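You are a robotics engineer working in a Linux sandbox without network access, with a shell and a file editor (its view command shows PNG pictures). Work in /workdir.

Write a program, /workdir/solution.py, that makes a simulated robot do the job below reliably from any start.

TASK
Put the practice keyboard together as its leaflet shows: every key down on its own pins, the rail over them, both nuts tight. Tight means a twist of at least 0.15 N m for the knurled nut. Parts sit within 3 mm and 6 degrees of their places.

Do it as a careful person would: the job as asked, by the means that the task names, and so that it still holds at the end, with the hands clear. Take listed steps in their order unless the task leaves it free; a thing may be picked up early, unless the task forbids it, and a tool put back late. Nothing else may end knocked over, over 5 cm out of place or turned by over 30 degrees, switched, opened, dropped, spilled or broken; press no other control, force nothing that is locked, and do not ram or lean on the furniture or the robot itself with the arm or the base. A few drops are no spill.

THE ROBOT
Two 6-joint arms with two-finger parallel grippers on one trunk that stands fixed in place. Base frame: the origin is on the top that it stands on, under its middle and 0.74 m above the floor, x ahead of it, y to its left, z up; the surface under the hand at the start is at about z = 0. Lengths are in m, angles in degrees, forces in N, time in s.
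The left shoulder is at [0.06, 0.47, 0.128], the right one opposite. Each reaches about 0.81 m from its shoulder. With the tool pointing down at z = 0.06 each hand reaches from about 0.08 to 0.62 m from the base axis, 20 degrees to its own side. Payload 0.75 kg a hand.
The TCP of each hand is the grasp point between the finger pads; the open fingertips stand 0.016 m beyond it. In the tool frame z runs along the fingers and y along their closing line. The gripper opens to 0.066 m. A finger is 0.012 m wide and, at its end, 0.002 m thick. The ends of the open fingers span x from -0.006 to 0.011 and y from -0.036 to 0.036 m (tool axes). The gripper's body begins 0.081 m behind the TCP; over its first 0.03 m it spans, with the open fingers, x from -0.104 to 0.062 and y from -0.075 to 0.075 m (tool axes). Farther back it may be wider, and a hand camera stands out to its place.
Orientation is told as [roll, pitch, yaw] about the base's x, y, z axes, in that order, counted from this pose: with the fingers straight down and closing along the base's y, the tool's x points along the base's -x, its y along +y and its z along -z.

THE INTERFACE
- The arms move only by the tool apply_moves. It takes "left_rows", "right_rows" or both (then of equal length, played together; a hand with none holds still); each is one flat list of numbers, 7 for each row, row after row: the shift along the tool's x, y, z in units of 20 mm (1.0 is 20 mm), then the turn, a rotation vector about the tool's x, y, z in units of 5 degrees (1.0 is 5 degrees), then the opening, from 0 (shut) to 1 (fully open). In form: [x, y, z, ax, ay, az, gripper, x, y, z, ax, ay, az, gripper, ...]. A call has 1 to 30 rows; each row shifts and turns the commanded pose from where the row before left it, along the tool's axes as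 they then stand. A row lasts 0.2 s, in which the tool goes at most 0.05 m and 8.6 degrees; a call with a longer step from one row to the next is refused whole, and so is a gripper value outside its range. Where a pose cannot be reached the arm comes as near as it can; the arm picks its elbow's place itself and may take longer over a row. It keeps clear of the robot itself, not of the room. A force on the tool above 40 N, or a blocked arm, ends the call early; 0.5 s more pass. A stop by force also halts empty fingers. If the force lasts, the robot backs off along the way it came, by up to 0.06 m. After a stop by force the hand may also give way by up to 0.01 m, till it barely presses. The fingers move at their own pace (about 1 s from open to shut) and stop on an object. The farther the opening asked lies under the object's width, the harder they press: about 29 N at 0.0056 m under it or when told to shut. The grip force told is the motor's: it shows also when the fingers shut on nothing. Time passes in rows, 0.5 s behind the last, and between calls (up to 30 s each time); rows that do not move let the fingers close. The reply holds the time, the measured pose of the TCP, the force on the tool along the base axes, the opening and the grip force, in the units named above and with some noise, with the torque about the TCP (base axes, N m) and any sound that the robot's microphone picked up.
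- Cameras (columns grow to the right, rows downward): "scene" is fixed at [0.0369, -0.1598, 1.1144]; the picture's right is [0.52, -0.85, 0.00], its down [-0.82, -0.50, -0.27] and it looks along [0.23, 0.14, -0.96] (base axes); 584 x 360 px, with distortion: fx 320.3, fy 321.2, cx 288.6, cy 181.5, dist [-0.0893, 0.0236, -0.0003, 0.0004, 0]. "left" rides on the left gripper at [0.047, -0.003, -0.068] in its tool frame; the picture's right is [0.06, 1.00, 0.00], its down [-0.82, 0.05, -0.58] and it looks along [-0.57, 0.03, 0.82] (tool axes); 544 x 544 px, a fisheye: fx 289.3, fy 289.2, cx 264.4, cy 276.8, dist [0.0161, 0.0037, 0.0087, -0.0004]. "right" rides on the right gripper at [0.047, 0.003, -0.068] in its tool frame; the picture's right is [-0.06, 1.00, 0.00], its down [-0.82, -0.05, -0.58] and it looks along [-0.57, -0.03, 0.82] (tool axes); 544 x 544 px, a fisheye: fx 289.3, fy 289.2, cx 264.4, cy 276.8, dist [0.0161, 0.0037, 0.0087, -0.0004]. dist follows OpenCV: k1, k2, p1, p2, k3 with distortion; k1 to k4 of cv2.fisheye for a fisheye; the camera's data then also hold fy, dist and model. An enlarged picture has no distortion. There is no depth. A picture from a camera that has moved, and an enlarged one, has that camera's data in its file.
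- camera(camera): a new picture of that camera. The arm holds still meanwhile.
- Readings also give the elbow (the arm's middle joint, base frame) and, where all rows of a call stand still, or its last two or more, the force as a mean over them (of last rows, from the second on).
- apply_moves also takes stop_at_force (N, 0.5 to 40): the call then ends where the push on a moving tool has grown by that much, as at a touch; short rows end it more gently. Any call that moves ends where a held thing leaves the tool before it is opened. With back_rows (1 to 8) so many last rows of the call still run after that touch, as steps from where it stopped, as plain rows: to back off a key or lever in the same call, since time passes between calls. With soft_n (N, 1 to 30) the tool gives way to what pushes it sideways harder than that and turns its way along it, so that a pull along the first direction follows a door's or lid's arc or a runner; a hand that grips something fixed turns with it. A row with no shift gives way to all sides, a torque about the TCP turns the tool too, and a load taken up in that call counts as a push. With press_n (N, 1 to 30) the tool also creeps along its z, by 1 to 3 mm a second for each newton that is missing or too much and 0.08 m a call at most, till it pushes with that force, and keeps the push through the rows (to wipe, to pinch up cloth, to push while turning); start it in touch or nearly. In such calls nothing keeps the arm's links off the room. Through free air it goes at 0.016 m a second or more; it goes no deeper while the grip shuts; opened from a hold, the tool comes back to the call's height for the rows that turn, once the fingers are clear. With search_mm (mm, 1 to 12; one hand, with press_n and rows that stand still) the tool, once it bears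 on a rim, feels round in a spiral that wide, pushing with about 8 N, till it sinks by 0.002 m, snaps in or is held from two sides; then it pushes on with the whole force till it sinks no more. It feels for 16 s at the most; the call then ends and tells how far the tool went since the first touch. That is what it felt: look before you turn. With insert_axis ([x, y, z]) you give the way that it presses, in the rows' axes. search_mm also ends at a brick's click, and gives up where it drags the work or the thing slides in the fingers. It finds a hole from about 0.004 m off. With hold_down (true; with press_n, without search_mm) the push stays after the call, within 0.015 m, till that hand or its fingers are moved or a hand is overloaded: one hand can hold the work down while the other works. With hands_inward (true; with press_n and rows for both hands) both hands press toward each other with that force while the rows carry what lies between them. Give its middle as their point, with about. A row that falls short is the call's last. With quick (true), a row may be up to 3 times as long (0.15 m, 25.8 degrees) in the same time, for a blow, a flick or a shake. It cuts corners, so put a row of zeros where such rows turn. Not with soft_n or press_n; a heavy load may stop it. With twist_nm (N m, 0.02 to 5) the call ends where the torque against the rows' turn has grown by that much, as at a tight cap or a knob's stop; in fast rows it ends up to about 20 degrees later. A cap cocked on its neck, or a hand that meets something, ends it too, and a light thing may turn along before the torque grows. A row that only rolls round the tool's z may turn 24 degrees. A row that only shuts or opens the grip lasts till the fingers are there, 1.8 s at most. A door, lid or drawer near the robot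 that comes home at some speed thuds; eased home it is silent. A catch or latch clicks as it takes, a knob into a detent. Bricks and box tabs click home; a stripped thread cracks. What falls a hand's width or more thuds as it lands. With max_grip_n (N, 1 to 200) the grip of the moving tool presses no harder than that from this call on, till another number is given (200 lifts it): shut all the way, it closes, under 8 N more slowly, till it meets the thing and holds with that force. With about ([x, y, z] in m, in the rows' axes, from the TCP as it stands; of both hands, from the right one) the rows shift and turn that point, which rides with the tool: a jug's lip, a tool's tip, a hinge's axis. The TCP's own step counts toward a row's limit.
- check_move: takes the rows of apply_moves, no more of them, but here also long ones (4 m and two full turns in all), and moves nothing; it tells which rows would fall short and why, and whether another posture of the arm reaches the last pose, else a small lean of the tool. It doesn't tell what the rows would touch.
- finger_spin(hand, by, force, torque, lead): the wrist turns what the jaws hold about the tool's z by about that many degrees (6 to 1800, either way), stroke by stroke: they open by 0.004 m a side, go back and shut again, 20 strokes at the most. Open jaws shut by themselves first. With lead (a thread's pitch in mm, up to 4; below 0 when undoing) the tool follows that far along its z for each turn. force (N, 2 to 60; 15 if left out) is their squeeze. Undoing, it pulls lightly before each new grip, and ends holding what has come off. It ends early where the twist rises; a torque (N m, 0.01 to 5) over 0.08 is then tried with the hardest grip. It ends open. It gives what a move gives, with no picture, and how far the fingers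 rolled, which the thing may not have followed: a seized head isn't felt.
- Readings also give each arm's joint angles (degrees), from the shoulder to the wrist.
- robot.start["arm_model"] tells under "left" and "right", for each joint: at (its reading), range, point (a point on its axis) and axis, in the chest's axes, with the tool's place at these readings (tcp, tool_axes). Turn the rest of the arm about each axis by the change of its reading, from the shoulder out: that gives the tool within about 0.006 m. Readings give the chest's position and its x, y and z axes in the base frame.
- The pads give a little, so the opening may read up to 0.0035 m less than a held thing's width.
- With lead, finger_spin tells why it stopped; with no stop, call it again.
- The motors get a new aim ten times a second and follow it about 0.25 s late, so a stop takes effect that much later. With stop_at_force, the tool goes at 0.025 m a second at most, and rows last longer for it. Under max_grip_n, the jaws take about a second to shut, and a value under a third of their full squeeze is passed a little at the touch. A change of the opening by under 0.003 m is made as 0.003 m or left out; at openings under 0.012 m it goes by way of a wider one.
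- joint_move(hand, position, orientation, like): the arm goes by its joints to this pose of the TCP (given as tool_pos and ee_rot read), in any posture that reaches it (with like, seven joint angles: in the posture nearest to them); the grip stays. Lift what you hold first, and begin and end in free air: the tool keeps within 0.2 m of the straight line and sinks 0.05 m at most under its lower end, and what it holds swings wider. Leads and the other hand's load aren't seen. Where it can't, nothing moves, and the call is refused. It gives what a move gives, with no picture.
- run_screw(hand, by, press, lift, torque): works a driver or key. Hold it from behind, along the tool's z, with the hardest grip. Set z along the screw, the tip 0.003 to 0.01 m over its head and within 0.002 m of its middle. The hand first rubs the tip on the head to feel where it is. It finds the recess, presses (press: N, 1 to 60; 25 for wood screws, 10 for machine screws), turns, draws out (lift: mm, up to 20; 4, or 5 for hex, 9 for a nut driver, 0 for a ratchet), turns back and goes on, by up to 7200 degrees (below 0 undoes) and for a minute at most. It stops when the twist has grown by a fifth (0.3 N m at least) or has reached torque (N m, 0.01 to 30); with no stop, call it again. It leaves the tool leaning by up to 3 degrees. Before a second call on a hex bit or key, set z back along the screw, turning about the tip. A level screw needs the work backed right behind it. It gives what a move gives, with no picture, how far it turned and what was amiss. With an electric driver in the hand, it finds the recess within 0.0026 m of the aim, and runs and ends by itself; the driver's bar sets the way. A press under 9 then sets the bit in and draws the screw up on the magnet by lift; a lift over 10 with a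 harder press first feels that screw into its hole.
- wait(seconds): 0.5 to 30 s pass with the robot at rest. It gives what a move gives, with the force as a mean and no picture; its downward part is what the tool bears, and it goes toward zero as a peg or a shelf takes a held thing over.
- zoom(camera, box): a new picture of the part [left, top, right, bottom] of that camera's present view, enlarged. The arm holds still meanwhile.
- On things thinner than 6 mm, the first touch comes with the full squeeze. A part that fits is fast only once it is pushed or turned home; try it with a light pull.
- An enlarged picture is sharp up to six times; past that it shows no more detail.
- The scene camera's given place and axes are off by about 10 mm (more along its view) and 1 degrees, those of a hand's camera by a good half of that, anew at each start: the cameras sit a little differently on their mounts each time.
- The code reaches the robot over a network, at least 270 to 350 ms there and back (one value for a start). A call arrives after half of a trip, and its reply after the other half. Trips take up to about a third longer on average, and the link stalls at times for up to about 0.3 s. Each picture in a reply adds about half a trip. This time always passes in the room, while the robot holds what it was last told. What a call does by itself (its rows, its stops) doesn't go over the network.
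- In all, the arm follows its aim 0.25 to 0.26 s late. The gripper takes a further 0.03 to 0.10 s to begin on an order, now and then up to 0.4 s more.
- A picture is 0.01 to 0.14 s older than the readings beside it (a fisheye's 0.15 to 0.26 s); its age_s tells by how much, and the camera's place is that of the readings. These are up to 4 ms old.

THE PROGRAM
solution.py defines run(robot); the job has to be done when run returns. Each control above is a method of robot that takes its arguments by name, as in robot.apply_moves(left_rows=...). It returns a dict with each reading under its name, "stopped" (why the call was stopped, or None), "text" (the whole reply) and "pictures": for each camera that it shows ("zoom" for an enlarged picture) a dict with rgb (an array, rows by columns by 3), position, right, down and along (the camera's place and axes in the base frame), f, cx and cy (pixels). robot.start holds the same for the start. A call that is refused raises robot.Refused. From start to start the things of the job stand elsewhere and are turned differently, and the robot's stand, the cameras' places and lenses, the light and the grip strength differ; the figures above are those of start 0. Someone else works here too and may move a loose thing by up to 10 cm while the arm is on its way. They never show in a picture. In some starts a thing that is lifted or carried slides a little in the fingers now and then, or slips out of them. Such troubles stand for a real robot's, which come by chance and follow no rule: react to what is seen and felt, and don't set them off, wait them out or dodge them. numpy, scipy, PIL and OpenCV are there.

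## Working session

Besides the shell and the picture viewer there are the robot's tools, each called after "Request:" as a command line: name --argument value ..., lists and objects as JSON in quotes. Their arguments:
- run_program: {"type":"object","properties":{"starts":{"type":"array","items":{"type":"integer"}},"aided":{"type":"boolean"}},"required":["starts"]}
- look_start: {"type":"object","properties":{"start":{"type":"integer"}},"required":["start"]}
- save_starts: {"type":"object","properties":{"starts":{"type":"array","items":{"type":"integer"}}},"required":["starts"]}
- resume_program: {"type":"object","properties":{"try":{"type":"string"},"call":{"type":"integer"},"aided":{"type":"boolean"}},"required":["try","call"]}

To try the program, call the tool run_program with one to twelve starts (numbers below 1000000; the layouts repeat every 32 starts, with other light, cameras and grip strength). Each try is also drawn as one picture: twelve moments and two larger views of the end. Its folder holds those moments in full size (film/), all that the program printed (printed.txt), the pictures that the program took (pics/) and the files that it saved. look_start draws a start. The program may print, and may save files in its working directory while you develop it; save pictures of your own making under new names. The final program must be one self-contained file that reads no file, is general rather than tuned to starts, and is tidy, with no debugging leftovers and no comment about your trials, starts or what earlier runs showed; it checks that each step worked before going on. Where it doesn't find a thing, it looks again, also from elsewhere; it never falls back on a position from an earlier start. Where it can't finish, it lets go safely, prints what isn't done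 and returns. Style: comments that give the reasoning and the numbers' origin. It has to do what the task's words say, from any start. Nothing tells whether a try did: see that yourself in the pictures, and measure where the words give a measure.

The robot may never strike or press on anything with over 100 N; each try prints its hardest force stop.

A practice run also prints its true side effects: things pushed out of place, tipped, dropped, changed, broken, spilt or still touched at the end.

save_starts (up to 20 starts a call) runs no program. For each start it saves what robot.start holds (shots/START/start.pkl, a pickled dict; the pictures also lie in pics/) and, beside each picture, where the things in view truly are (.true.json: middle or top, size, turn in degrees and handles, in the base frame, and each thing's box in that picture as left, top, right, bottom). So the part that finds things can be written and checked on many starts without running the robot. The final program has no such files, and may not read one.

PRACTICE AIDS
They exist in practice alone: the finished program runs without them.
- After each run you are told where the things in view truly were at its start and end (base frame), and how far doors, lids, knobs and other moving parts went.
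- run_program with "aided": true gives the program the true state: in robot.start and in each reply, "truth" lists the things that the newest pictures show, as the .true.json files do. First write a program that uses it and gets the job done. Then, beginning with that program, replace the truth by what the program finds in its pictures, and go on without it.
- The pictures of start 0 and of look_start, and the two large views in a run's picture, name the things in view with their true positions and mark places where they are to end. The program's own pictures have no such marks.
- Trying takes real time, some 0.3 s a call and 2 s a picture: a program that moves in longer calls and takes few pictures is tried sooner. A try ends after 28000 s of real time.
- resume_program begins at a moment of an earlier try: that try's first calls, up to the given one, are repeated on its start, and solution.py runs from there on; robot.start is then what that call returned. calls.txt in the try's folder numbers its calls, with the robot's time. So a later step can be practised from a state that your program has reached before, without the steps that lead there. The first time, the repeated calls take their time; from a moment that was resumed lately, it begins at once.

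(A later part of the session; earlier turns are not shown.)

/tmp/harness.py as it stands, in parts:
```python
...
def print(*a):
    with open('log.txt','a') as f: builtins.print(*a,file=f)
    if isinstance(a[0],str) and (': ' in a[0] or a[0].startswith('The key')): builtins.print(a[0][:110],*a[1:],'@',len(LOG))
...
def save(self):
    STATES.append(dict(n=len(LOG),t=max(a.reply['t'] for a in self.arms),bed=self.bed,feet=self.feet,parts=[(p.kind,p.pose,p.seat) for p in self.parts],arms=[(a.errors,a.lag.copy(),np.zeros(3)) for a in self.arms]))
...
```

Request:
run_program --starts '[320,321,322,323,324,325,326,327,328,329,330,350]' --aided false

```text
start 320: the program ran to its end; ended at 1709 s after 795 calls; force stops 0; side effects: none; picture: runs/038_start320/film.png
truly, at the start (base frame, m): key bed middle [0.305, -0.025, 0.038], turned -99.0 degrees; red dot key middle [0.324, -0.293, 0.009], turned 94.0 degrees; sharp key middle [0.318, 0.201, 0.014], turned -89.0 degrees; orange dot key middle [0.32, 0.385, 0.009], turned -90.0 degrees; sharp key middle [0.268, -0.243, 0.014], turned -87.0 degrees; yellow dot key middle [0.308, 0.327, 0.009], turned -101.0 degrees; green dot key middle [0.299, -0.454, 0.009], turned -93.0 degrees; sharp key middle [0.354, -0.505, 0.014], turned 100.0 degrees; teal dot key middle [0.333, 0.15, 0.009], turned -87.0 degrees; sharp key middle [0.4, 0.46, 0.014], turned -106.0 degrees; blue dot key middle [0.32, -0.193, 0.009], turned -90.0 degrees; sharp key middle [0.354, -0.339, 0.014], turned -87.0 degrees; purple dot key middle [0.28, -0.387, 0.009], turned -84.0 degrees; pink dot key middle [0.292, 0.255, 0.009], turned -82.0 degrees; key stop rail middle [0.475, 0.265, 0.006], turned -90.0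 degrees; knurled nut middle [0.571, -0.351, 0.007], turned 68.0 degrees
truly, at the end (base frame, m): key bed middle [0.304, -0.024, 0.038], turned -98.0 degrees; red dot key middle [0.319, 0.057, 0.033], turned -98.0 degrees; sharp key middle [0.342, 0.044, 0.038], turned -98.0 degrees; orange dot key middle [0.315, 0.034, 0.033], turned -98.0 degrees; sharp key middle [0.333, -0.025, 0.038], turned -98.0 degrees; yellow dot key middle [0.312, 0.011, 0.033], turned -98.0 degrees; green dot key middle [0.309, -0.013, 0.033], turned -98.0 degrees; sharp key middle [0.326, -0.078, 0.038], turned -98.0 degrees; teal dot key middle [0.305, -0.036, 0.033], turned -98.0 degrees; sharp key middle [0.339, 0.017, 0.038], turned -97.0 degrees; blue dot key middle [0.303, -0.06, 0.033], turned -98.0 degrees; sharp key middle [0.328, -0.052, 0.038], turned -98.0 degrees; purple dot key middle [0.299, -0.083, 0.033], turned -98.0 degrees; pink dot key middle [0.297, -0.106, 0.033], turned -98.0 degrees; key stop rail middle [0.334, -0.028, 0.055], turned -98.0 degrees; knurled nut middle [0.32, -0.136, 0.068], turned -98.0 degrees
A nut is tight; it stood 0.31 and 0.31 N m.
A nut is tight; it stood 0.32 and 0.36 N m.
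The keyboard is together and both nuts are tight.

start 321: the program ran to its end; ended at 1765 s after 816 calls; force stops 0; side effects: none; picture: runs/038_start321/film.png
truly, at the start (base frame, m): key bed middle [0.243, -0.009, 0.038], turned -179.0 degrees; red dot key middle [0.301, -0.297, 0.009], turned -86.0 degrees; sharp key middle [0.304, 0.205, 0.014], turned -84.0 degrees; orange dot key middle [0.284, 0.391, 0.009], turned -85.0 degrees; sharp key middle [0.35, -0.217, 0.014], turned -87.0 degrees; yellow dot key middle [0.299, 0.473, 0.009], turned 85.0 degrees; green dot key middle [0.299, -0.456, 0.009], turned -91.0 degrees; sharp key middle [0.441, -0.514, 0.014], turned 94.0 degrees; teal dot key middle [0.319, 0.143, 0.009], turned -90.0 degrees; sharp key middle [0.346, 0.326, 0.014], turned -72.0 degrees; blue dot key middle [0.304, -0.167, 0.009], turned -94.0 degrees; sharp key middle [0.469, -0.255, 0.014], turned 1.0 degrees; purple dot key middle [0.411, -0.395, 0.009], turned -91.0 degrees; pink dot key middle [0.241, 0.26, 0.009], turned -86.0 degrees; key stop rail middle [0.452, 0.303, 0.006], turned -89.0 degrees; knurled nut middle [0.468, -0.041, 0.007], turned -78.0 degrees
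truly, at the end (base frame, m): key bed middle [0.242, -0.013, 0.038], turned 180.0 degrees; red dot key middle [0.325, -0.018, 0.033], turned 180.0 degrees; sharp key middle [0.315, -0.043, 0.038], turned 180.0 degrees; orange dot key middle [0.301, -0.016, 0.033], turned 180.0 degrees; sharp key middle [0.219, -0.043, 0.038], turned 180.0 degrees; yellow dot key middle [0.278, -0.018, 0.033], turned 180.0 degrees; green dot key middle [0.254, -0.016, 0.033], turned 180.0 degrees; sharp key middle [0.191, -0.041, 0.038], turned 180.0 degrees; teal dot key middle [0.231, -0.016, 0.033], turned -180.0 degrees; sharp key middle [0.245, -0.042, 0.038], turned 180.0 degrees; blue dot key middle [0.207, -0.017, 0.033], turned -180.0 degrees; sharp key middle [0.286, -0.043, 0.038], turned 180.0 degrees; purple dot key middle [0.183, -0.017, 0.033], turned -180.0 degrees; pink dot key middle [0.16, -0.017, 0.033], turned 180.0 degrees; key stop rail middle [0.241, -0.044, 0.055], turned 0.0 degrees; knurled nut middle [0.35, -0.044, 0.068], turned 117.0 degrees
purple: it is not where it was
A nut is tight; it stood 0.32 and 0.33 N m.
A nut is tight; it stood 0.30 and 0.37 N m.
The keyboard is together and both nuts are tight.

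start 322: the program ran to its end; ended at 1941 s after 853 calls; force stops 0; side effects: none; picture: runs/038_start322/film.png
truly, at the start (base frame, m): key bed middle [0.317, -0.204, 0.038], turned -89.0 degrees; red dot key middle [0.314, -0.487, 0.009], turned -86.0 degrees; sharp key middle [0.339, -0.008, 0.014], turned -92.0 degrees; orange dot key middle [0.423, 0.245, 0.009], turned -112.0 degrees; sharp key middle [0.321, -0.415, 0.014], turned -84.0 degrees; yellow dot key middle [0.253, 0.089, 0.009], turned -86.0 degrees; green dot key middle [0.342, -0.645, 0.009], turned -91.0 degrees; sharp key middle [0.387, -0.698, 0.014], turned -83.0 degrees; teal dot key middle [0.317, -0.048, 0.009], turned -93.0 degrees; sharp key middle [0.461, 0.113, 0.014], turned -99.0 degrees; blue dot key middle [0.282, -0.372, 0.009], turned -90.0 degrees; sharp key middle [0.323, -0.533, 0.014], turned -93.0 degrees; purple dot key middle [0.256, -0.588, 0.009], turned -85.0 degrees; pink dot key middle [0.302, 0.034, 0.009], turned -91.0 degrees; key stop rail middle [0.571, 0.038, 0.006], turned 11.0 degrees; knurled nut middle [0.471, -0.554, 0.007], turned -155.0 degrees
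truly, at the end (base frame, m): key bed middle [0.316, -0.204, 0.038], turned -89.0 degrees; red dot key middle [0.317, -0.121, 0.033], turned -88.0 degrees; sharp key middle [0.344, -0.159, 0.038], turned -89.0 degrees; orange dot key middle [0.319, -0.145, 0.033], turned -89.0 degrees; sharp key middle [0.345, -0.2, 0.038], turned -89.0 degrees; yellow dot key middle [0.318, -0.169, 0.033], turned -88.0 degrees; green dot key middle [0.319, -0.192, 0.033], turned -89.0 degrees; sharp key middle [0.345, -0.227, 0.038], turned -89.0 degrees; teal dot key middle [0.32, -0.215, 0.033], turned -89.0 degrees; sharp key middle [0.347, -0.254, 0.038], turned -89.0 degrees; blue dot key middle [0.319, -0.239, 0.033], turned -89.0 degrees; sharp key middle [0.343, -0.13, 0.038], turned -88.0 degrees; purple dot key middle [0.321, -0.262, 0.033], turned -89.0 degrees; pink dot key middle [0.321, -0.286, 0.033], turned -89.0 degrees; key stop rail middle [0.347, -0.203, 0.055], turned -88.0 degrees; knurled nut middle [0.345, -0.095, 0.068], turned 47.0 degrees
orange: it is not where it was
blue: stopped in row 5 (right hand): the held thing left the tool; the commanded pose is now the measured one
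pink: it is not where it was
A nut is tight; it stood 0.35 and 0.35 N m.
A nut is tight; it stood 0.35 and 0.32 N m.
The keyboard is together and both nuts are tight.

start 323: the program ran to its end; ended at 1693 s after 769 calls; force stops 0; side effects: none; picture: runs/038_start323/film.png
truly, at the start (base frame, m): key bed middle [0.325, -0.03, 0.038], turned -91.0 degrees; red dot key middle [0.303, -0.285, 0.009], turned -86.0 degrees; sharp key middle [0.345, 0.192, 0.014], turned -90.0 degrees; orange dot key middle [0.313, 0.428, 0.009], turned -79.0 degrees; sharp key middle [0.345, -0.242, 0.014], turned -90.0 degrees; yellow dot key middle [0.286, 0.287, 0.009], turned -90.0 degrees; green dot key middle [0.335, -0.44, 0.009], turned -85.0 degrees; sharp key middle [0.36, -0.489, 0.014], turned -91.0 degrees; teal dot key middle [0.341, 0.15, 0.009], turned -94.0 degrees; sharp key middle [0.311, 0.346, 0.014], turned -84.0 degrees; blue dot key middle [0.328, -0.189, 0.009], turned -88.0 degrees; sharp key middle [0.378, -0.34, 0.014], turned 86.0 degrees; purple dot key middle [0.308, -0.383, 0.009], turned -93.0 degrees; pink dot key middle [0.321, 0.231, 0.009], turned -92.0 degrees; key stop rail middle [0.502, 0.352, 0.006], turned -80.0 degrees; knurled nut middle [0.59, -0.284, 0.007], turned 59.0 degrees
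truly, at the end (base frame, m): key bed middle [0.325, -0.031, 0.038], turned -91.0 degrees; red dot key middle [0.331, 0.052, 0.033], turned -91.0 degrees; sharp key middle [0.355, 0.013, 0.038], turned -92.0 degrees; orange dot key middle [0.33, 0.028, 0.033], turned -92.0 degrees; sharp key middle [0.354, -0.028, 0.038], turned -92.0 degrees; yellow dot key middle [0.329, 0.005, 0.033], turned -92.0 degrees; green dot key middle [0.329, -0.019, 0.033], turned -92.0 degrees; sharp key middle [0.352, -0.082, 0.038], turned -91.0 degrees; teal dot key middle [0.327, -0.042, 0.033], turned -91.0 degrees; sharp key middle [0.356, 0.042, 0.038], turned -92.0 degrees; blue dot key middle [0.327, -0.066, 0.033], turned -91.0 degrees; sharp key middle [0.353, -0.055, 0.038], turned -91.0 degrees; purple dot key middle [0.326, -0.09, 0.033], turned -91.0 degrees; pink dot key middle [0.326, -0.113, 0.033], turned -91.0 degrees; key stop rail middle [0.356, -0.032, 0.055], turned -92.0 degrees; knurled nut middle [0.353, -0.139, 0.068], turned -97.0 degrees
A nut is tight; it stood 0.32 and 0.32 N m.
A nut is tight; it stood 0.31 and 0.31 N m.
The keyboard is together and both nuts are tight.

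start 324: the program ran to its end; ended at 1840 s after 857 calls; force stops 0; side effects: none; picture: runs/038_start324/film.png
truly, at the start (base frame, m): key bed middle [0.313, -0.02, 0.038], turned -92.0 degrees; red dot key middle [0.32, -0.278, 0.009], turned -90.0 degrees; sharp key middle [0.363, 0.197, 0.014], turned -90.0 degrees; orange dot key middle [0.344, 0.424, 0.009], turned 93.0 degrees; sharp key middle [0.331, -0.239, 0.014], turned -88.0 degrees; yellow dot key middle [0.311, 0.291, 0.009], turned -89.0 degrees; green dot key middle [0.33, -0.441, 0.009], turned -86.0 degrees; sharp key middle [0.36, -0.488, 0.014], turned -93.0 degrees; teal dot key middle [0.233, 0.156, 0.009], turned -88.0 degrees; sharp key middle [0.32, 0.343, 0.014], turned -94.0 degrees; blue dot key middle [0.274, -0.195, 0.009], turned -85.0 degrees; sharp key middle [0.39, -0.326, 0.014], turned -95.0 degrees; purple dot key middle [0.304, -0.384, 0.009], turned -97.0 degrees; pink dot key middle [0.295, 0.239, 0.009], turned -88.0 degrees; key stop rail middle [0.56, 0.31, 0.006], turned -134.0 degrees; knurled nut middle [0.479, -0.199, 0.007], turned 2.0 degrees
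truly, at the end (base frame, m): key bed middle [0.313, -0.02, 0.038], turned -92.0 degrees; red dot key middle [0.319, 0.062, 0.033], turned -92.0 degrees; sharp key middle [0.343, 0.024, 0.038], turned -91.0 degrees; orange dot key middle [0.318, 0.039, 0.033], turned -92.0 degrees; sharp key middle [0.342, -0.044, 0.038], turned -92.0 degrees; yellow dot key middle [0.317, 0.015, 0.033], turned -92.0 degrees; green dot key middle [0.317, -0.008, 0.033], turned -92.0 degrees; sharp key middle [0.34, -0.071, 0.038], turned -91.0 degrees; teal dot key middle [0.315, -0.032, 0.033], turned -92.0 degrees; sharp key middle [0.343, 0.052, 0.038], turned -92.0 degrees; blue dot key middle [0.315, -0.055, 0.033], turned -92.0 degrees; sharp key middle [0.341, -0.018, 0.038], turned -92.0 degrees; purple dot key middle [0.315, -0.079, 0.033], turned -92.0 degrees; pink dot key middle [0.313, -0.103, 0.033], turned -92.0 degrees; key stop rail middle [0.345, -0.021, 0.055], turned 88.0 degrees; knurled nut middle [0.341, -0.129, 0.068], turned -162.0 degrees
pink: it is not where it was
A nut is tight; it stood 0.32 and 0.32 N m.
A nut is tight; it stood 0.31 and 0.34 N m.
The keyboard is together and both nuts are tight.

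start 325: the program ran to its end; ended at 1779 s after 813 calls; force stops 0; side effects: none; picture: runs/038_start325/film.png
truly, at the start (base frame, m): key bed middle [0.287, -0.08, 0.038], turned 5.0 degrees; red dot key middle [0.252, -0.349, 0.009], turned -92.0 degrees; sharp key middle [0.281, 0.156, 0.014], turned -75.0 degrees; orange dot key middle [0.269, 0.335, 0.009], turned -90.0 degrees; sharp key middle [0.211, -0.283, 0.014], turned -88.0 degrees; yellow dot key middle [0.314, 0.403, 0.009], turned 105.0 degrees; green dot key middle [0.273, -0.441, 0.009], turned -98.0 degrees; sharp key middle [0.285, -0.525, 0.014], turned -101.0 degrees; teal dot key middle [0.223, 0.095, 0.009], turned -94.0 degrees; sharp key middle [0.259, 0.288, 0.014], turned -91.0 degrees; blue dot key middle [0.292, -0.241, 0.009], turned -89.0 degrees; sharp key middle [0.29, -0.393, 0.014], turned -91.0 degrees; purple dot key middle [0.518, -0.428, 0.009], turned 163.0 degrees; pink dot key middle [0.274, 0.232, 0.009], turned -78.0 degrees; key stop rail middle [0.42, 0.224, 0.006], turned -92.0 degrees; knurled nut middle [0.421, -0.36, 0.007], turned -121.0 degrees
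truly, at the end (base frame, m): key bed middle [0.287, -0.081, 0.038], turned 5.0 degrees; red dot key middle [0.204, -0.086, 0.033], turned 5.0 degrees; sharp key middle [0.335, -0.049, 0.038], turned 5.0 degrees; orange dot key middle [0.227, -0.081, 0.033], turned 5.0 degrees; sharp key middle [0.239, -0.055, 0.038], turned 5.0 degrees; yellow dot key middle [0.251, -0.08, 0.033], turned 5.0 degrees; green dot key middle [0.274, -0.078, 0.033], turned 5.0 degrees; sharp key middle [0.281, -0.053, 0.038], turned 5.0 degrees; teal dot key middle [0.298, -0.077, 0.033], turned 5.0 degrees; sharp key middle [0.308, -0.051, 0.038], turned 5.0 degrees; blue dot key middle [0.322, -0.075, 0.033], turned 5.0 degrees; sharp key middle [0.211, -0.058, 0.038], turned 5.0 degrees; purple dot key middle [0.345, -0.073, 0.033], turned 5.0 degrees; pink dot key middle [0.369, -0.071, 0.033], turned 5.0 degrees; key stop rail middle [0.285, -0.05, 0.055], turned 5.0 degrees; knurled nut middle [0.176, -0.059, 0.068], turned 108.0 degrees
A nut is tight; it stood 0.28 and 0.36 N m.
nut: it is not where it was
A nut is tight; it stood 0.31 and 0.34 N m.
The keyboard is together and both nuts are tight.

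start 326: the program ran to its end; ended at 1962 s after 933 calls; force stops 0; side effects: none; picture: runs/038_start326/film.png
truly, at the start (base frame, m): key bed middle [0.302, -0.147, 0.038], turned -86.0 degrees; red dot key middle [0.272, -0.398, 0.009], turned -93.0 degrees; sharp key middle [0.266, 0.109, 0.014], turned -91.0 degrees; orange dot key middle [0.148, 0.296, 0.009], turned -50.0 degrees; sharp key middle [0.327, -0.358, 0.014], turned -90.0 degrees; yellow dot key middle [0.311, 0.19, 0.009], turned -92.0 degrees; green dot key middle [0.32, -0.54, 0.009], turned -90.0 degrees; sharp key middle [0.326, -0.595, 0.014], turned -86.0 degrees; teal dot key middle [0.31, 0.046, 0.009], turned 91.0 degrees; sharp key middle [0.373, 0.281, 0.014], turned -71.0 degrees; blue dot key middle [0.277, -0.304, 0.009], turned -89.0 degrees; sharp key middle [0.318, -0.437, 0.014], turned -89.0 degrees; purple dot key middle [0.291, -0.494, 0.009], turned -89.0 degrees; pink dot key middle [0.308, 0.147, 0.009], turned -90.0 degrees; key stop rail middle [0.557, 0.262, 0.006], turned -80.0 degrees; knurled nut middle [0.465, -0.178, 0.007], turned -65.0 degrees
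truly, at the end (base frame, m): key bed middle [0.301, -0.148, 0.038], turned -86.0 degrees; red dot key middle [0.299, -0.066, 0.033], turned -86.0 degrees; sharp key middle [0.33, -0.143, 0.038], turned -86.0 degrees; orange dot key middle [0.3, -0.09, 0.033], turned -86.0 degrees; sharp key middle [0.326, -0.074, 0.038], turned -86.0 degrees; yellow dot key middle [0.303, -0.113, 0.033], turned -86.0 degrees; green dot key middle [0.304, -0.136, 0.033], turned -86.0 degrees; sharp key middle [0.327, -0.102, 0.038], turned -86.0 degrees; teal dot key middle [0.306, -0.159, 0.033], turned -86.0 degrees; sharp key middle [0.332, -0.169, 0.038], turned -86.0 degrees; blue dot key middle [0.308, -0.183, 0.033], turned -86.0 degrees; sharp key middle [0.334, -0.197, 0.038], turned -86.0 degrees; purple dot key middle [0.309, -0.206, 0.033], turned -86.0 degrees; pink dot key middle [0.31, -0.23, 0.033], turned -86.0 degrees; key stop rail middle [0.333, -0.145, 0.055], turned -86.0 degrees; knurled nut middle [0.325, -0.038, 0.068], turned -46.0 degrees
A nut is tight; it stood 0.36 and 0.32 N m.
A nut is tight; it stood 0.33 and 0.31 N m.
The keyboard is together and both nuts are tight.

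start 327: the program ran to its end; ended at 2016 s after 897 calls; force stops 0; side effects: none; picture: runs/038_start327/film.png
truly, at the start (base frame, m): key bed middle [0.326, -0.105, 0.038], turned 1.0 degrees; red dot key middle [0.325, -0.394, 0.009], turned -85.0 degrees; sharp key middle [0.316, 0.096, 0.014], turned -92.0 degrees; orange dot key middle [0.32, 0.285, 0.009], turned -90.0 degrees; sharp key middle [0.358, -0.331, 0.014], turned -88.0 degrees; yellow dot key middle [0.279, 0.348, 0.009], turned -78.0 degrees; green dot key middle [0.365, -0.535, 0.009], turned -93.0 degrees; sharp key middle [0.394, -0.592, 0.014], turned -84.0 degrees; teal dot key middle [0.215, 0.185, 0.009], turned -86.0 degrees; sharp key middle [0.329, 0.239, 0.014], turned -91.0 degrees; blue dot key middle [0.376, -0.277, 0.009], turned -96.0 degrees; sharp key middle [0.348, -0.436, 0.014], turned -90.0 degrees; purple dot key middle [0.299, -0.481, 0.009], turned -85.0 degrees; pink dot key middle [0.319, 0.132, 0.009], turned -90.0 degrees; key stop rail middle [0.513, 0.253, 0.006], turned 110.0 degrees; knurled nut middle [0.492, -0.472, 0.007], turned 11.0 degrees
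truly, at the end (base frame, m): key bed middle [0.327, -0.103, 0.038], turned 1.0 degrees; red dot key middle [0.245, -0.102, 0.033], turned 1.0 degrees; sharp key middle [0.35, -0.075, 0.038], turned 1.0 degrees; orange dot key middle [0.268, -0.102, 0.033], turned 1.0 degrees; sharp key middle [0.254, -0.076, 0.038], turned 1.0 degrees; yellow dot key middle [0.291, -0.101, 0.033], turned 1.0 degrees; green dot key middle [0.315, -0.101, 0.033], turned 1.0 degrees; sharp key middle [0.324, -0.076, 0.038], turned 1.0 degrees; teal dot key middle [0.338, -0.1, 0.033], turned 1.0 degrees; sharp key middle [0.377, -0.074, 0.038], turned 1.0 degrees; blue dot key middle [0.362, -0.1, 0.033], turned 1.0 degrees; sharp key middle [0.281, -0.076, 0.038], turned 1.0 degrees; purple dot key middle [0.385, -0.1, 0.033], turned 1.0 degrees; pink dot key middle [0.409, -0.099, 0.033], turned 1.0 degrees; key stop rail middle [0.327, -0.072, 0.055], turned 1.0 degrees; knurled nut middle [0.219, -0.074, 0.068], turned -119.0 degrees
teal: stopped in row 5 (right hand): the held thing left the tool; the commanded pose is now the measured one
A nut is tight; it stood 0.34 and 0.36 N m.
A nut is tight; it stood 0.31 and 0.32 N m.
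The keyboard is together and both nuts are tight.

start 328: the program ran to its end; ended at 1805 s after 835 calls; force stops 0; side effects: none; picture: runs/038_start328/film.png
truly, at the start (base frame, m): key bed middle [0.317, -0.027, 0.038], turned -97.0 degrees; red dot key middle [0.312, -0.294, 0.009], turned -92.0 degrees; sharp key middle [0.294, 0.192, 0.014], turned -93.0 degrees; orange dot key middle [0.273, 0.393, 0.009], turned -88.0 degrees; sharp key middle [0.268, -0.236, 0.014], turned -94.0 degrees; yellow dot key middle [0.333, 0.309, 0.009], turned -90.0 degrees; green dot key middle [0.336, -0.429, 0.009], turned -85.0 degrees; sharp key middle [0.443, -0.49, 0.014], turned -81.0 degrees; teal dot key middle [0.298, 0.137, 0.009], turned -92.0 degrees; sharp key middle [0.278, 0.346, 0.014], turned 92.0 degrees; blue dot key middle [0.32, -0.193, 0.009], turned -90.0 degrees; sharp key middle [0.341, -0.341, 0.014], turned -87.0 degrees; purple dot key middle [0.275, -0.38, 0.009], turned -91.0 degrees; pink dot key middle [0.327, 0.234, 0.009], turned -91.0 degrees; key stop rail middle [0.55, 0.369, 0.006], turned -125.0 degrees; knurled nut middle [0.488, -0.363, 0.007], turned 117.0 degrees
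truly, at the end (base frame, m): key bed middle [0.317, -0.027, 0.038], turned -97.0 degrees; red dot key middle [0.329, 0.055, 0.033], turned -97.0 degrees; sharp key middle [0.353, 0.042, 0.038], turned -96.0 degrees; orange dot key middle [0.326, 0.031, 0.033], turned -97.0 degrees; sharp key middle [0.342, -0.053, 0.038], turned -96.0 degrees; yellow dot key middle [0.323, 0.008, 0.033], turned -96.0 degrees; green dot key middle [0.322, -0.015, 0.033], turned -96.0 degrees; sharp key middle [0.339, -0.08, 0.038], turned -96.0 degrees; teal dot key middle [0.319, -0.039, 0.033], turned -96.0 degrees; sharp key middle [0.349, 0.014, 0.038], turned -97.0 degrees; blue dot key middle [0.316, -0.062, 0.033], turned -96.0 degrees; sharp key middle [0.345, -0.027, 0.038], turned -96.0 degrees; purple dot key middle [0.313, -0.085, 0.033], turned -96.0 degrees; pink dot key middle [0.31, -0.109, 0.033], turned -96.0 degrees; key stop rail middle [0.348, -0.031, 0.055], turned 84.0 degrees; knurled nut middle [0.335, -0.138, 0.068], turned -50.0 degrees
red: it has turned too far in the fingers
A nut is tight; it stood 0.32 and 0.30 N m.
A nut is tight; it stood 0.31 and 0.30 N m.
The keyboard is together and both nuts are tight.

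start 329: the program ran to its end; ended at 1822 s after 814 calls; force stops 0; side effects: none; picture: runs/038_start329/film.png
truly, at the start (base frame, m): key bed middle [0.309, -0.037, 0.038], turned -90.0 degrees; red dot key middle [0.382, -0.285, 0.009], turned -88.0 degrees; sharp key middle [0.307, 0.477, 0.014], turned 82.0 degrees; orange dot key middle [0.32, 0.385, 0.009], turned -90.0 degrees; sharp key middle [0.336, -0.246, 0.014], turned -88.0 degrees; yellow dot key middle [0.27, 0.299, 0.009], turned -90.0 degrees; green dot key middle [0.284, -0.437, 0.009], turned -89.0 degrees; sharp key middle [0.386, -0.492, 0.014], turned -85.0 degrees; teal dot key middle [0.271, 0.154, 0.009], turned -71.0 degrees; sharp key middle [0.345, 0.338, 0.014], turned -90.0 degrees; blue dot key middle [0.32, -0.204, 0.009], turned -90.0 degrees; sharp key middle [0.377, -0.328, 0.014], turned -93.0 degrees; purple dot key middle [0.276, -0.378, 0.009], turned -94.0 degrees; pink dot key middle [0.303, 0.251, 0.009], turned -89.0 degrees; key stop rail middle [0.478, 0.258, 0.006], turned -88.0 degrees; knurled nut middle [0.593, -0.385, 0.007], turned -6.0 degrees
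truly, at the end (base frame, m): key bed middle [0.308, -0.037, 0.038], turned -90.0 degrees; red dot key middle [0.311, 0.045, 0.033], turned -90.0 degrees; sharp key middle [0.336, -0.088, 0.038], turned -90.0 degrees; orange dot key middle [0.313, 0.022, 0.033], turned -90.0 degrees; sharp key middle [0.337, -0.034, 0.038], turned -90.0 degrees; yellow dot key middle [0.311, -0.002, 0.033], turned -90.0 degrees; green dot key middle [0.312, -0.025, 0.033], turned -90.0 degrees; sharp key middle [0.336, -0.061, 0.038], turned -90.0 degrees; teal dot key middle [0.31, -0.049, 0.033], turned -90.0 degrees; sharp key middle [0.339, 0.036, 0.038], turned -90.0 degrees; blue dot key middle [0.311, -0.072, 0.033], turned -90.0 degrees; sharp key middle [0.337, 0.007, 0.038], turned -90.0 degrees; purple dot key middle [0.311, -0.096, 0.033], turned -90.0 degrees; pink dot key middle [0.31, -0.119, 0.033], turned -90.0 degrees; key stop rail middle [0.338, -0.037, 0.055], turned -90.0 degrees; knurled nut middle [0.34, 0.07, 0.068], turned 63.0 degrees
yellow: it is not where it was
A nut is tight; it stood 0.32 and 0.35 N m.
A nut is tight; it stood 0.36 and 0.35 N m.
The keyboard is together and both nuts are tight.

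start 330: the program ran to its end; ended at 1829 s after 823 calls; force stops 0; side effects: none; picture: runs/038_start330/film.png
truly, at the start (base frame, m): key bed middle [0.272, -0.031, 0.038], turned -177.0 degrees; red dot key middle [0.319, -0.303, 0.009], turned -96.0 degrees; sharp key middle [0.375, 0.185, 0.014], turned -82.0 degrees; orange dot key middle [0.378, 0.459, 0.009], turned -93.0 degrees; sharp key middle [0.291, -0.255, 0.014], turned -89.0 degrees; yellow dot key middle [0.285, 0.274, 0.009], turned -92.0 degrees; green dot key middle [0.292, -0.432, 0.009], turned -91.0 degrees; sharp key middle [0.321, -0.487, 0.014], turned -95.0 degrees; teal dot key middle [0.364, 0.137, 0.009], turned -91.0 degrees; sharp key middle [0.542, 0.379, 0.014], turned -172.0 degrees; blue dot key middle [0.295, -0.2, 0.009], turned -94.0 degrees; sharp key middle [0.562, -0.422, 0.014], turned -166.0 degrees; purple dot key middle [0.295, -0.378, 0.009], turned 83.0 degrees; pink dot key middle [0.303, 0.233, 0.009], turned -90.0 degrees; key stop rail middle [0.355, 0.387, 0.006], turned -5.0 degrees; knurled nut middle [0.589, -0.255, 0.007], turned -148.0 degrees
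truly, at the end (base frame, m): key bed middle [0.271, -0.032, 0.038], turned -177.0 degrees; red dot key middle [0.353, -0.03, 0.033], turned -177.0 degrees; sharp key middle [0.276, -0.06, 0.038], turned -177.0 degrees; orange dot key middle [0.33, -0.032, 0.033], turned -177.0 degrees; sharp key middle [0.345, -0.056, 0.038], turned -177.0 degrees; yellow dot key middle [0.307, -0.033, 0.033], turned -177.0 degrees; green dot key middle [0.283, -0.035, 0.033], turned -177.0 degrees; sharp key middle [0.317, -0.058, 0.038], turned -177.0 degrees; teal dot key middle [0.259, -0.035, 0.033], turned -177.0 degrees; sharp key middle [0.222, -0.064, 0.038], turned -177.0 degrees; blue dot key middle [0.236, -0.037, 0.033], turned -177.0 degrees; sharp key middle [0.249, -0.061, 0.038], turned -177.0 degrees; purple dot key middle [0.213, -0.037, 0.033], turned -177.0 degrees; pink dot key middle [0.189, -0.04, 0.033], turned -177.0 degrees; key stop rail middle [0.272, -0.063, 0.055], turned 3.0 degrees; knurled nut middle [0.165, -0.068, 0.068], turned 68.0 degrees
A nut is tight; it stood 0.31 and 0.37 N m.
A nut is tight; it stood 0.35 and 0.36 N m.
The keyboard is together and both nuts are tight.

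start 350: the program ran to its end; ended at 2092 s after 897 calls; force stops 0; side effects: none; picture: runs/038_start350/film.png
truly, at the start (base frame, m): key bed middle [0.335, -0.224, 0.038], turned -89.0 degrees; red dot key middle [0.338, -0.479, 0.009], turned -91.0 degrees; sharp key middle [0.345, -0.008, 0.014], turned -90.0 degrees; orange dot key middle [0.451, 0.22, 0.009], turned -96.0 degrees; sharp key middle [0.323, -0.439, 0.014], turned -89.0 degrees; yellow dot key middle [0.31, 0.076, 0.009], turned -91.0 degrees; green dot key middle [0.249, -0.628, 0.009], turned -88.0 degrees; sharp key middle [0.319, -0.692, 0.014], turned 91.0 degrees; teal dot key middle [0.3, -0.05, 0.009], turned -94.0 degrees; sharp key middle [0.307, 0.149, 0.014], turned -93.0 degrees; blue dot key middle [0.29, -0.389, 0.009], turned -82.0 degrees; sharp key middle [0.346, -0.538, 0.014], turned -88.0 degrees; purple dot key middle [0.248, -0.579, 0.009], turned -90.0 degrees; pink dot key middle [0.305, 0.03, 0.009], turned -88.0 degrees; key stop rail middle [0.587, 0.077, 0.006], turned -166.0 degrees; knurled nut middle [0.542, -0.578, 0.007], turned 76.0 degrees
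truly, at the end (base frame, m): key bed middle [0.334, -0.225, 0.038], turned -90.0 degrees; red dot key middle [0.336, -0.142, 0.033], turned -89.0 degrees; sharp key middle [0.363, -0.248, 0.038], turned -89.0 degrees; orange dot key middle [0.337, -0.166, 0.033], turned -89.0 degrees; sharp key middle [0.362, -0.179, 0.038], turned -89.0 degrees; yellow dot key middle [0.337, -0.189, 0.033], turned -89.0 degrees; green dot key middle [0.336, -0.213, 0.033], turned -90.0 degrees; sharp key middle [0.363, -0.221, 0.038], turned -89.0 degrees; teal dot key middle [0.338, -0.236, 0.033], turned -89.0 degrees; sharp key middle [0.362, -0.275, 0.038], turned -90.0 degrees; blue dot key middle [0.338, -0.259, 0.033], turned -89.0 degrees; sharp key middle [0.361, -0.151, 0.038], turned -89.0 degrees; purple dot key middle [0.338, -0.283, 0.033], turned -89.0 degrees; pink dot key middle [0.338, -0.307, 0.033], turned -90.0 degrees; key stop rail middle [0.365, -0.225, 0.055], turned 91.0 degrees; knurled nut middle [0.364, -0.116, 0.068], turned -94.0 degrees
orange: stopped in row 1 (left hand): the held thing left the tool; the commanded pose is now the measured one
yellow: stopped in row 7 (right hand): the held thing left the tool; the commanded pose is now the measured one
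teal: the fingers closed to 18 mm
pink: stopped in row 5 (right hand): the held thing left the tool; the commanded pose is now the measured one
rail: it slipped out
A nut is tight; it stood 0.32 and 0.30 N m.
A nut is tight; it stood 0.36 and 0.31 N m.
The keyboard is together and both nuts are tight.
```

```bash
cd /workdir; cmp solution.py dev/final_038.py && echo "solution.py is the file that ran"; ls -d runs/038_*; ls runs/038_start350 runs/038_start350/film; python3 -c "
from PIL import Image; import glob
for f in sorted(glob.glob('runs/038_start350/film/*')): print(f, Image.open(f).size) if f.endswith('png') or f.endswith('jpg') else None
print(Image.open('runs/038_start350/film.png').size)"
```

```text
solution.py is the file that ran
runs/038_start320
runs/038_start321
runs/038_start322
runs/038_start323
runs/038_start324
runs/038_start325
runs/038_start326
runs/038_start327
runs/038_start328
runs/038_start329
runs/038_start330
runs/038_start350
runs/038_start350:
calls.txt
film
film.png
pics
printed.txt
solution.py

runs/038_start350/film:
00_0s.png
01_50s.png
02_107s.png
03_186s.png
04_316s.png
05_515s.png
06_715s.png
07_934s.png
08_1151s.png
09_1427s.png
10_1758s.png
11_2092s.png
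runs/038_start350/film/00_0s.png (640, 400)
runs/038_start350/film/01_50s.png (640, 400)
runs/038_start350/film/02_107s.png (640, 400)
runs/038_start350/film/03_186s.png (640, 400)
runs/038_start350/film/04_316s.png (640, 400)
runs/038_start350/film/05_515s.png (640, 400)
runs/038_start350/film/06_715s.png (640, 400)
runs/038_start350/film/07_934s.png (640, 400)
runs/038_start350/film/08_1151s.png (640, 400)
runs/038_start350/film/09_1427s.png (640, 400)
runs/038_start350/film/10_1758s.png (640, 400)
runs/038_start350/film/11_2092s.png (640, 400)
(1280, 1000)
```

View /workdir/runs/038_start350/film.png

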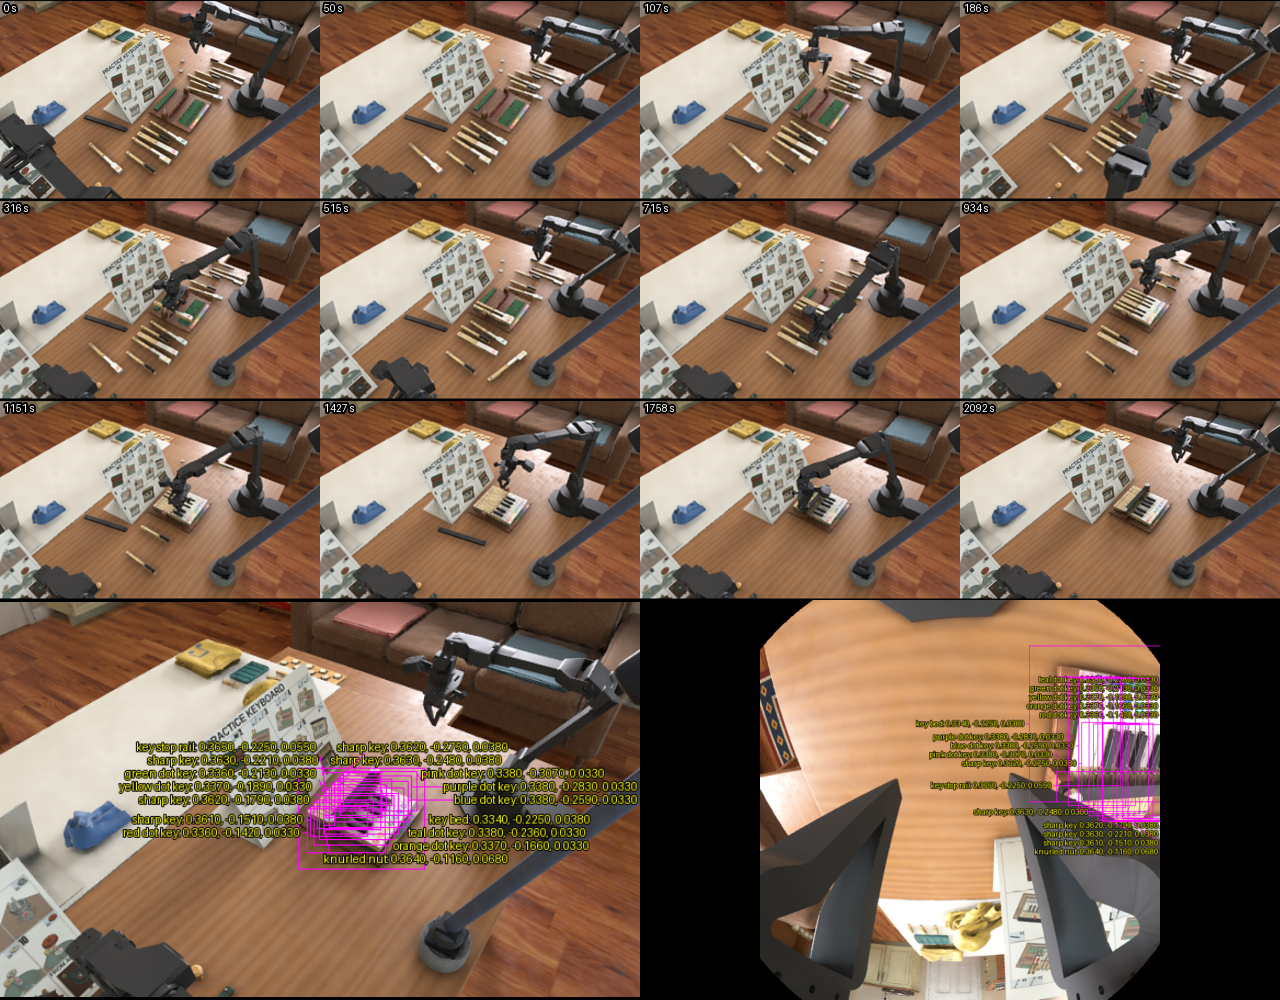

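```bash
cd /workdir; ls runs/038_start320/pics | tail -5; python3 - <<'E'
from PIL import Image, ImageDraw
import glob
runs=sorted(glob.glob('runs/038_start*'))
W=400
m=Image.new('RGB',(4*W,3*W))
n=Image.new('RGB',(4*400,3*300))
for i,r in enumerate(runs):
    ps=sorted(p for p in glob.glob(r+'/pics/*') if p.endswith(('.png','.jpg')))
    im=Image.open(ps[-1]).convert('RGB').resize((W,W),Image.LANCZOS)
    ImageDraw.Draw(im).text((5,5),r[-3:]+' '+ps[-1].split('/')[-1],fill='yellow')
    m.paste(im,(i%4*W,i//4*W))
    f=sorted(glob.glob(r+'/film/*'))[-1]
    im=Image.open(f).convert('RGB').crop((220,110,460,290)).resize((400,300),Image.LANCZOS)
    ImageDraw.Draw(im).text((5,5),r[-3:],fill='yellow')
    n.paste(im,(i%4*400,i//4*300))
m.save('pics/end_hand.png'); n.save('pics/end_film.png')
E
for r in runs/038_start*; do echo $r $(grep -c "A nut is tight" $r/printed.txt) $(grep -vc -e "A nut is tight" -e "keyboard is together" $r/printed.txt); done
```

```text
827_right.png
841_right.json
841_right.png
854_right.json
854_right.png
runs/038_start320 2 0
runs/038_start321 2 1
runs/038_start322 2 3
runs/038_start323 2 0
runs/038_start324 2 1
runs/038_start325 2 1
runs/038_start326 2 0
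runs/038_start327 2 1
runs/038_start328 2 1
runs/038_start329 2 1
runs/038_start330 2 0
runs/038_start350 2 5
```

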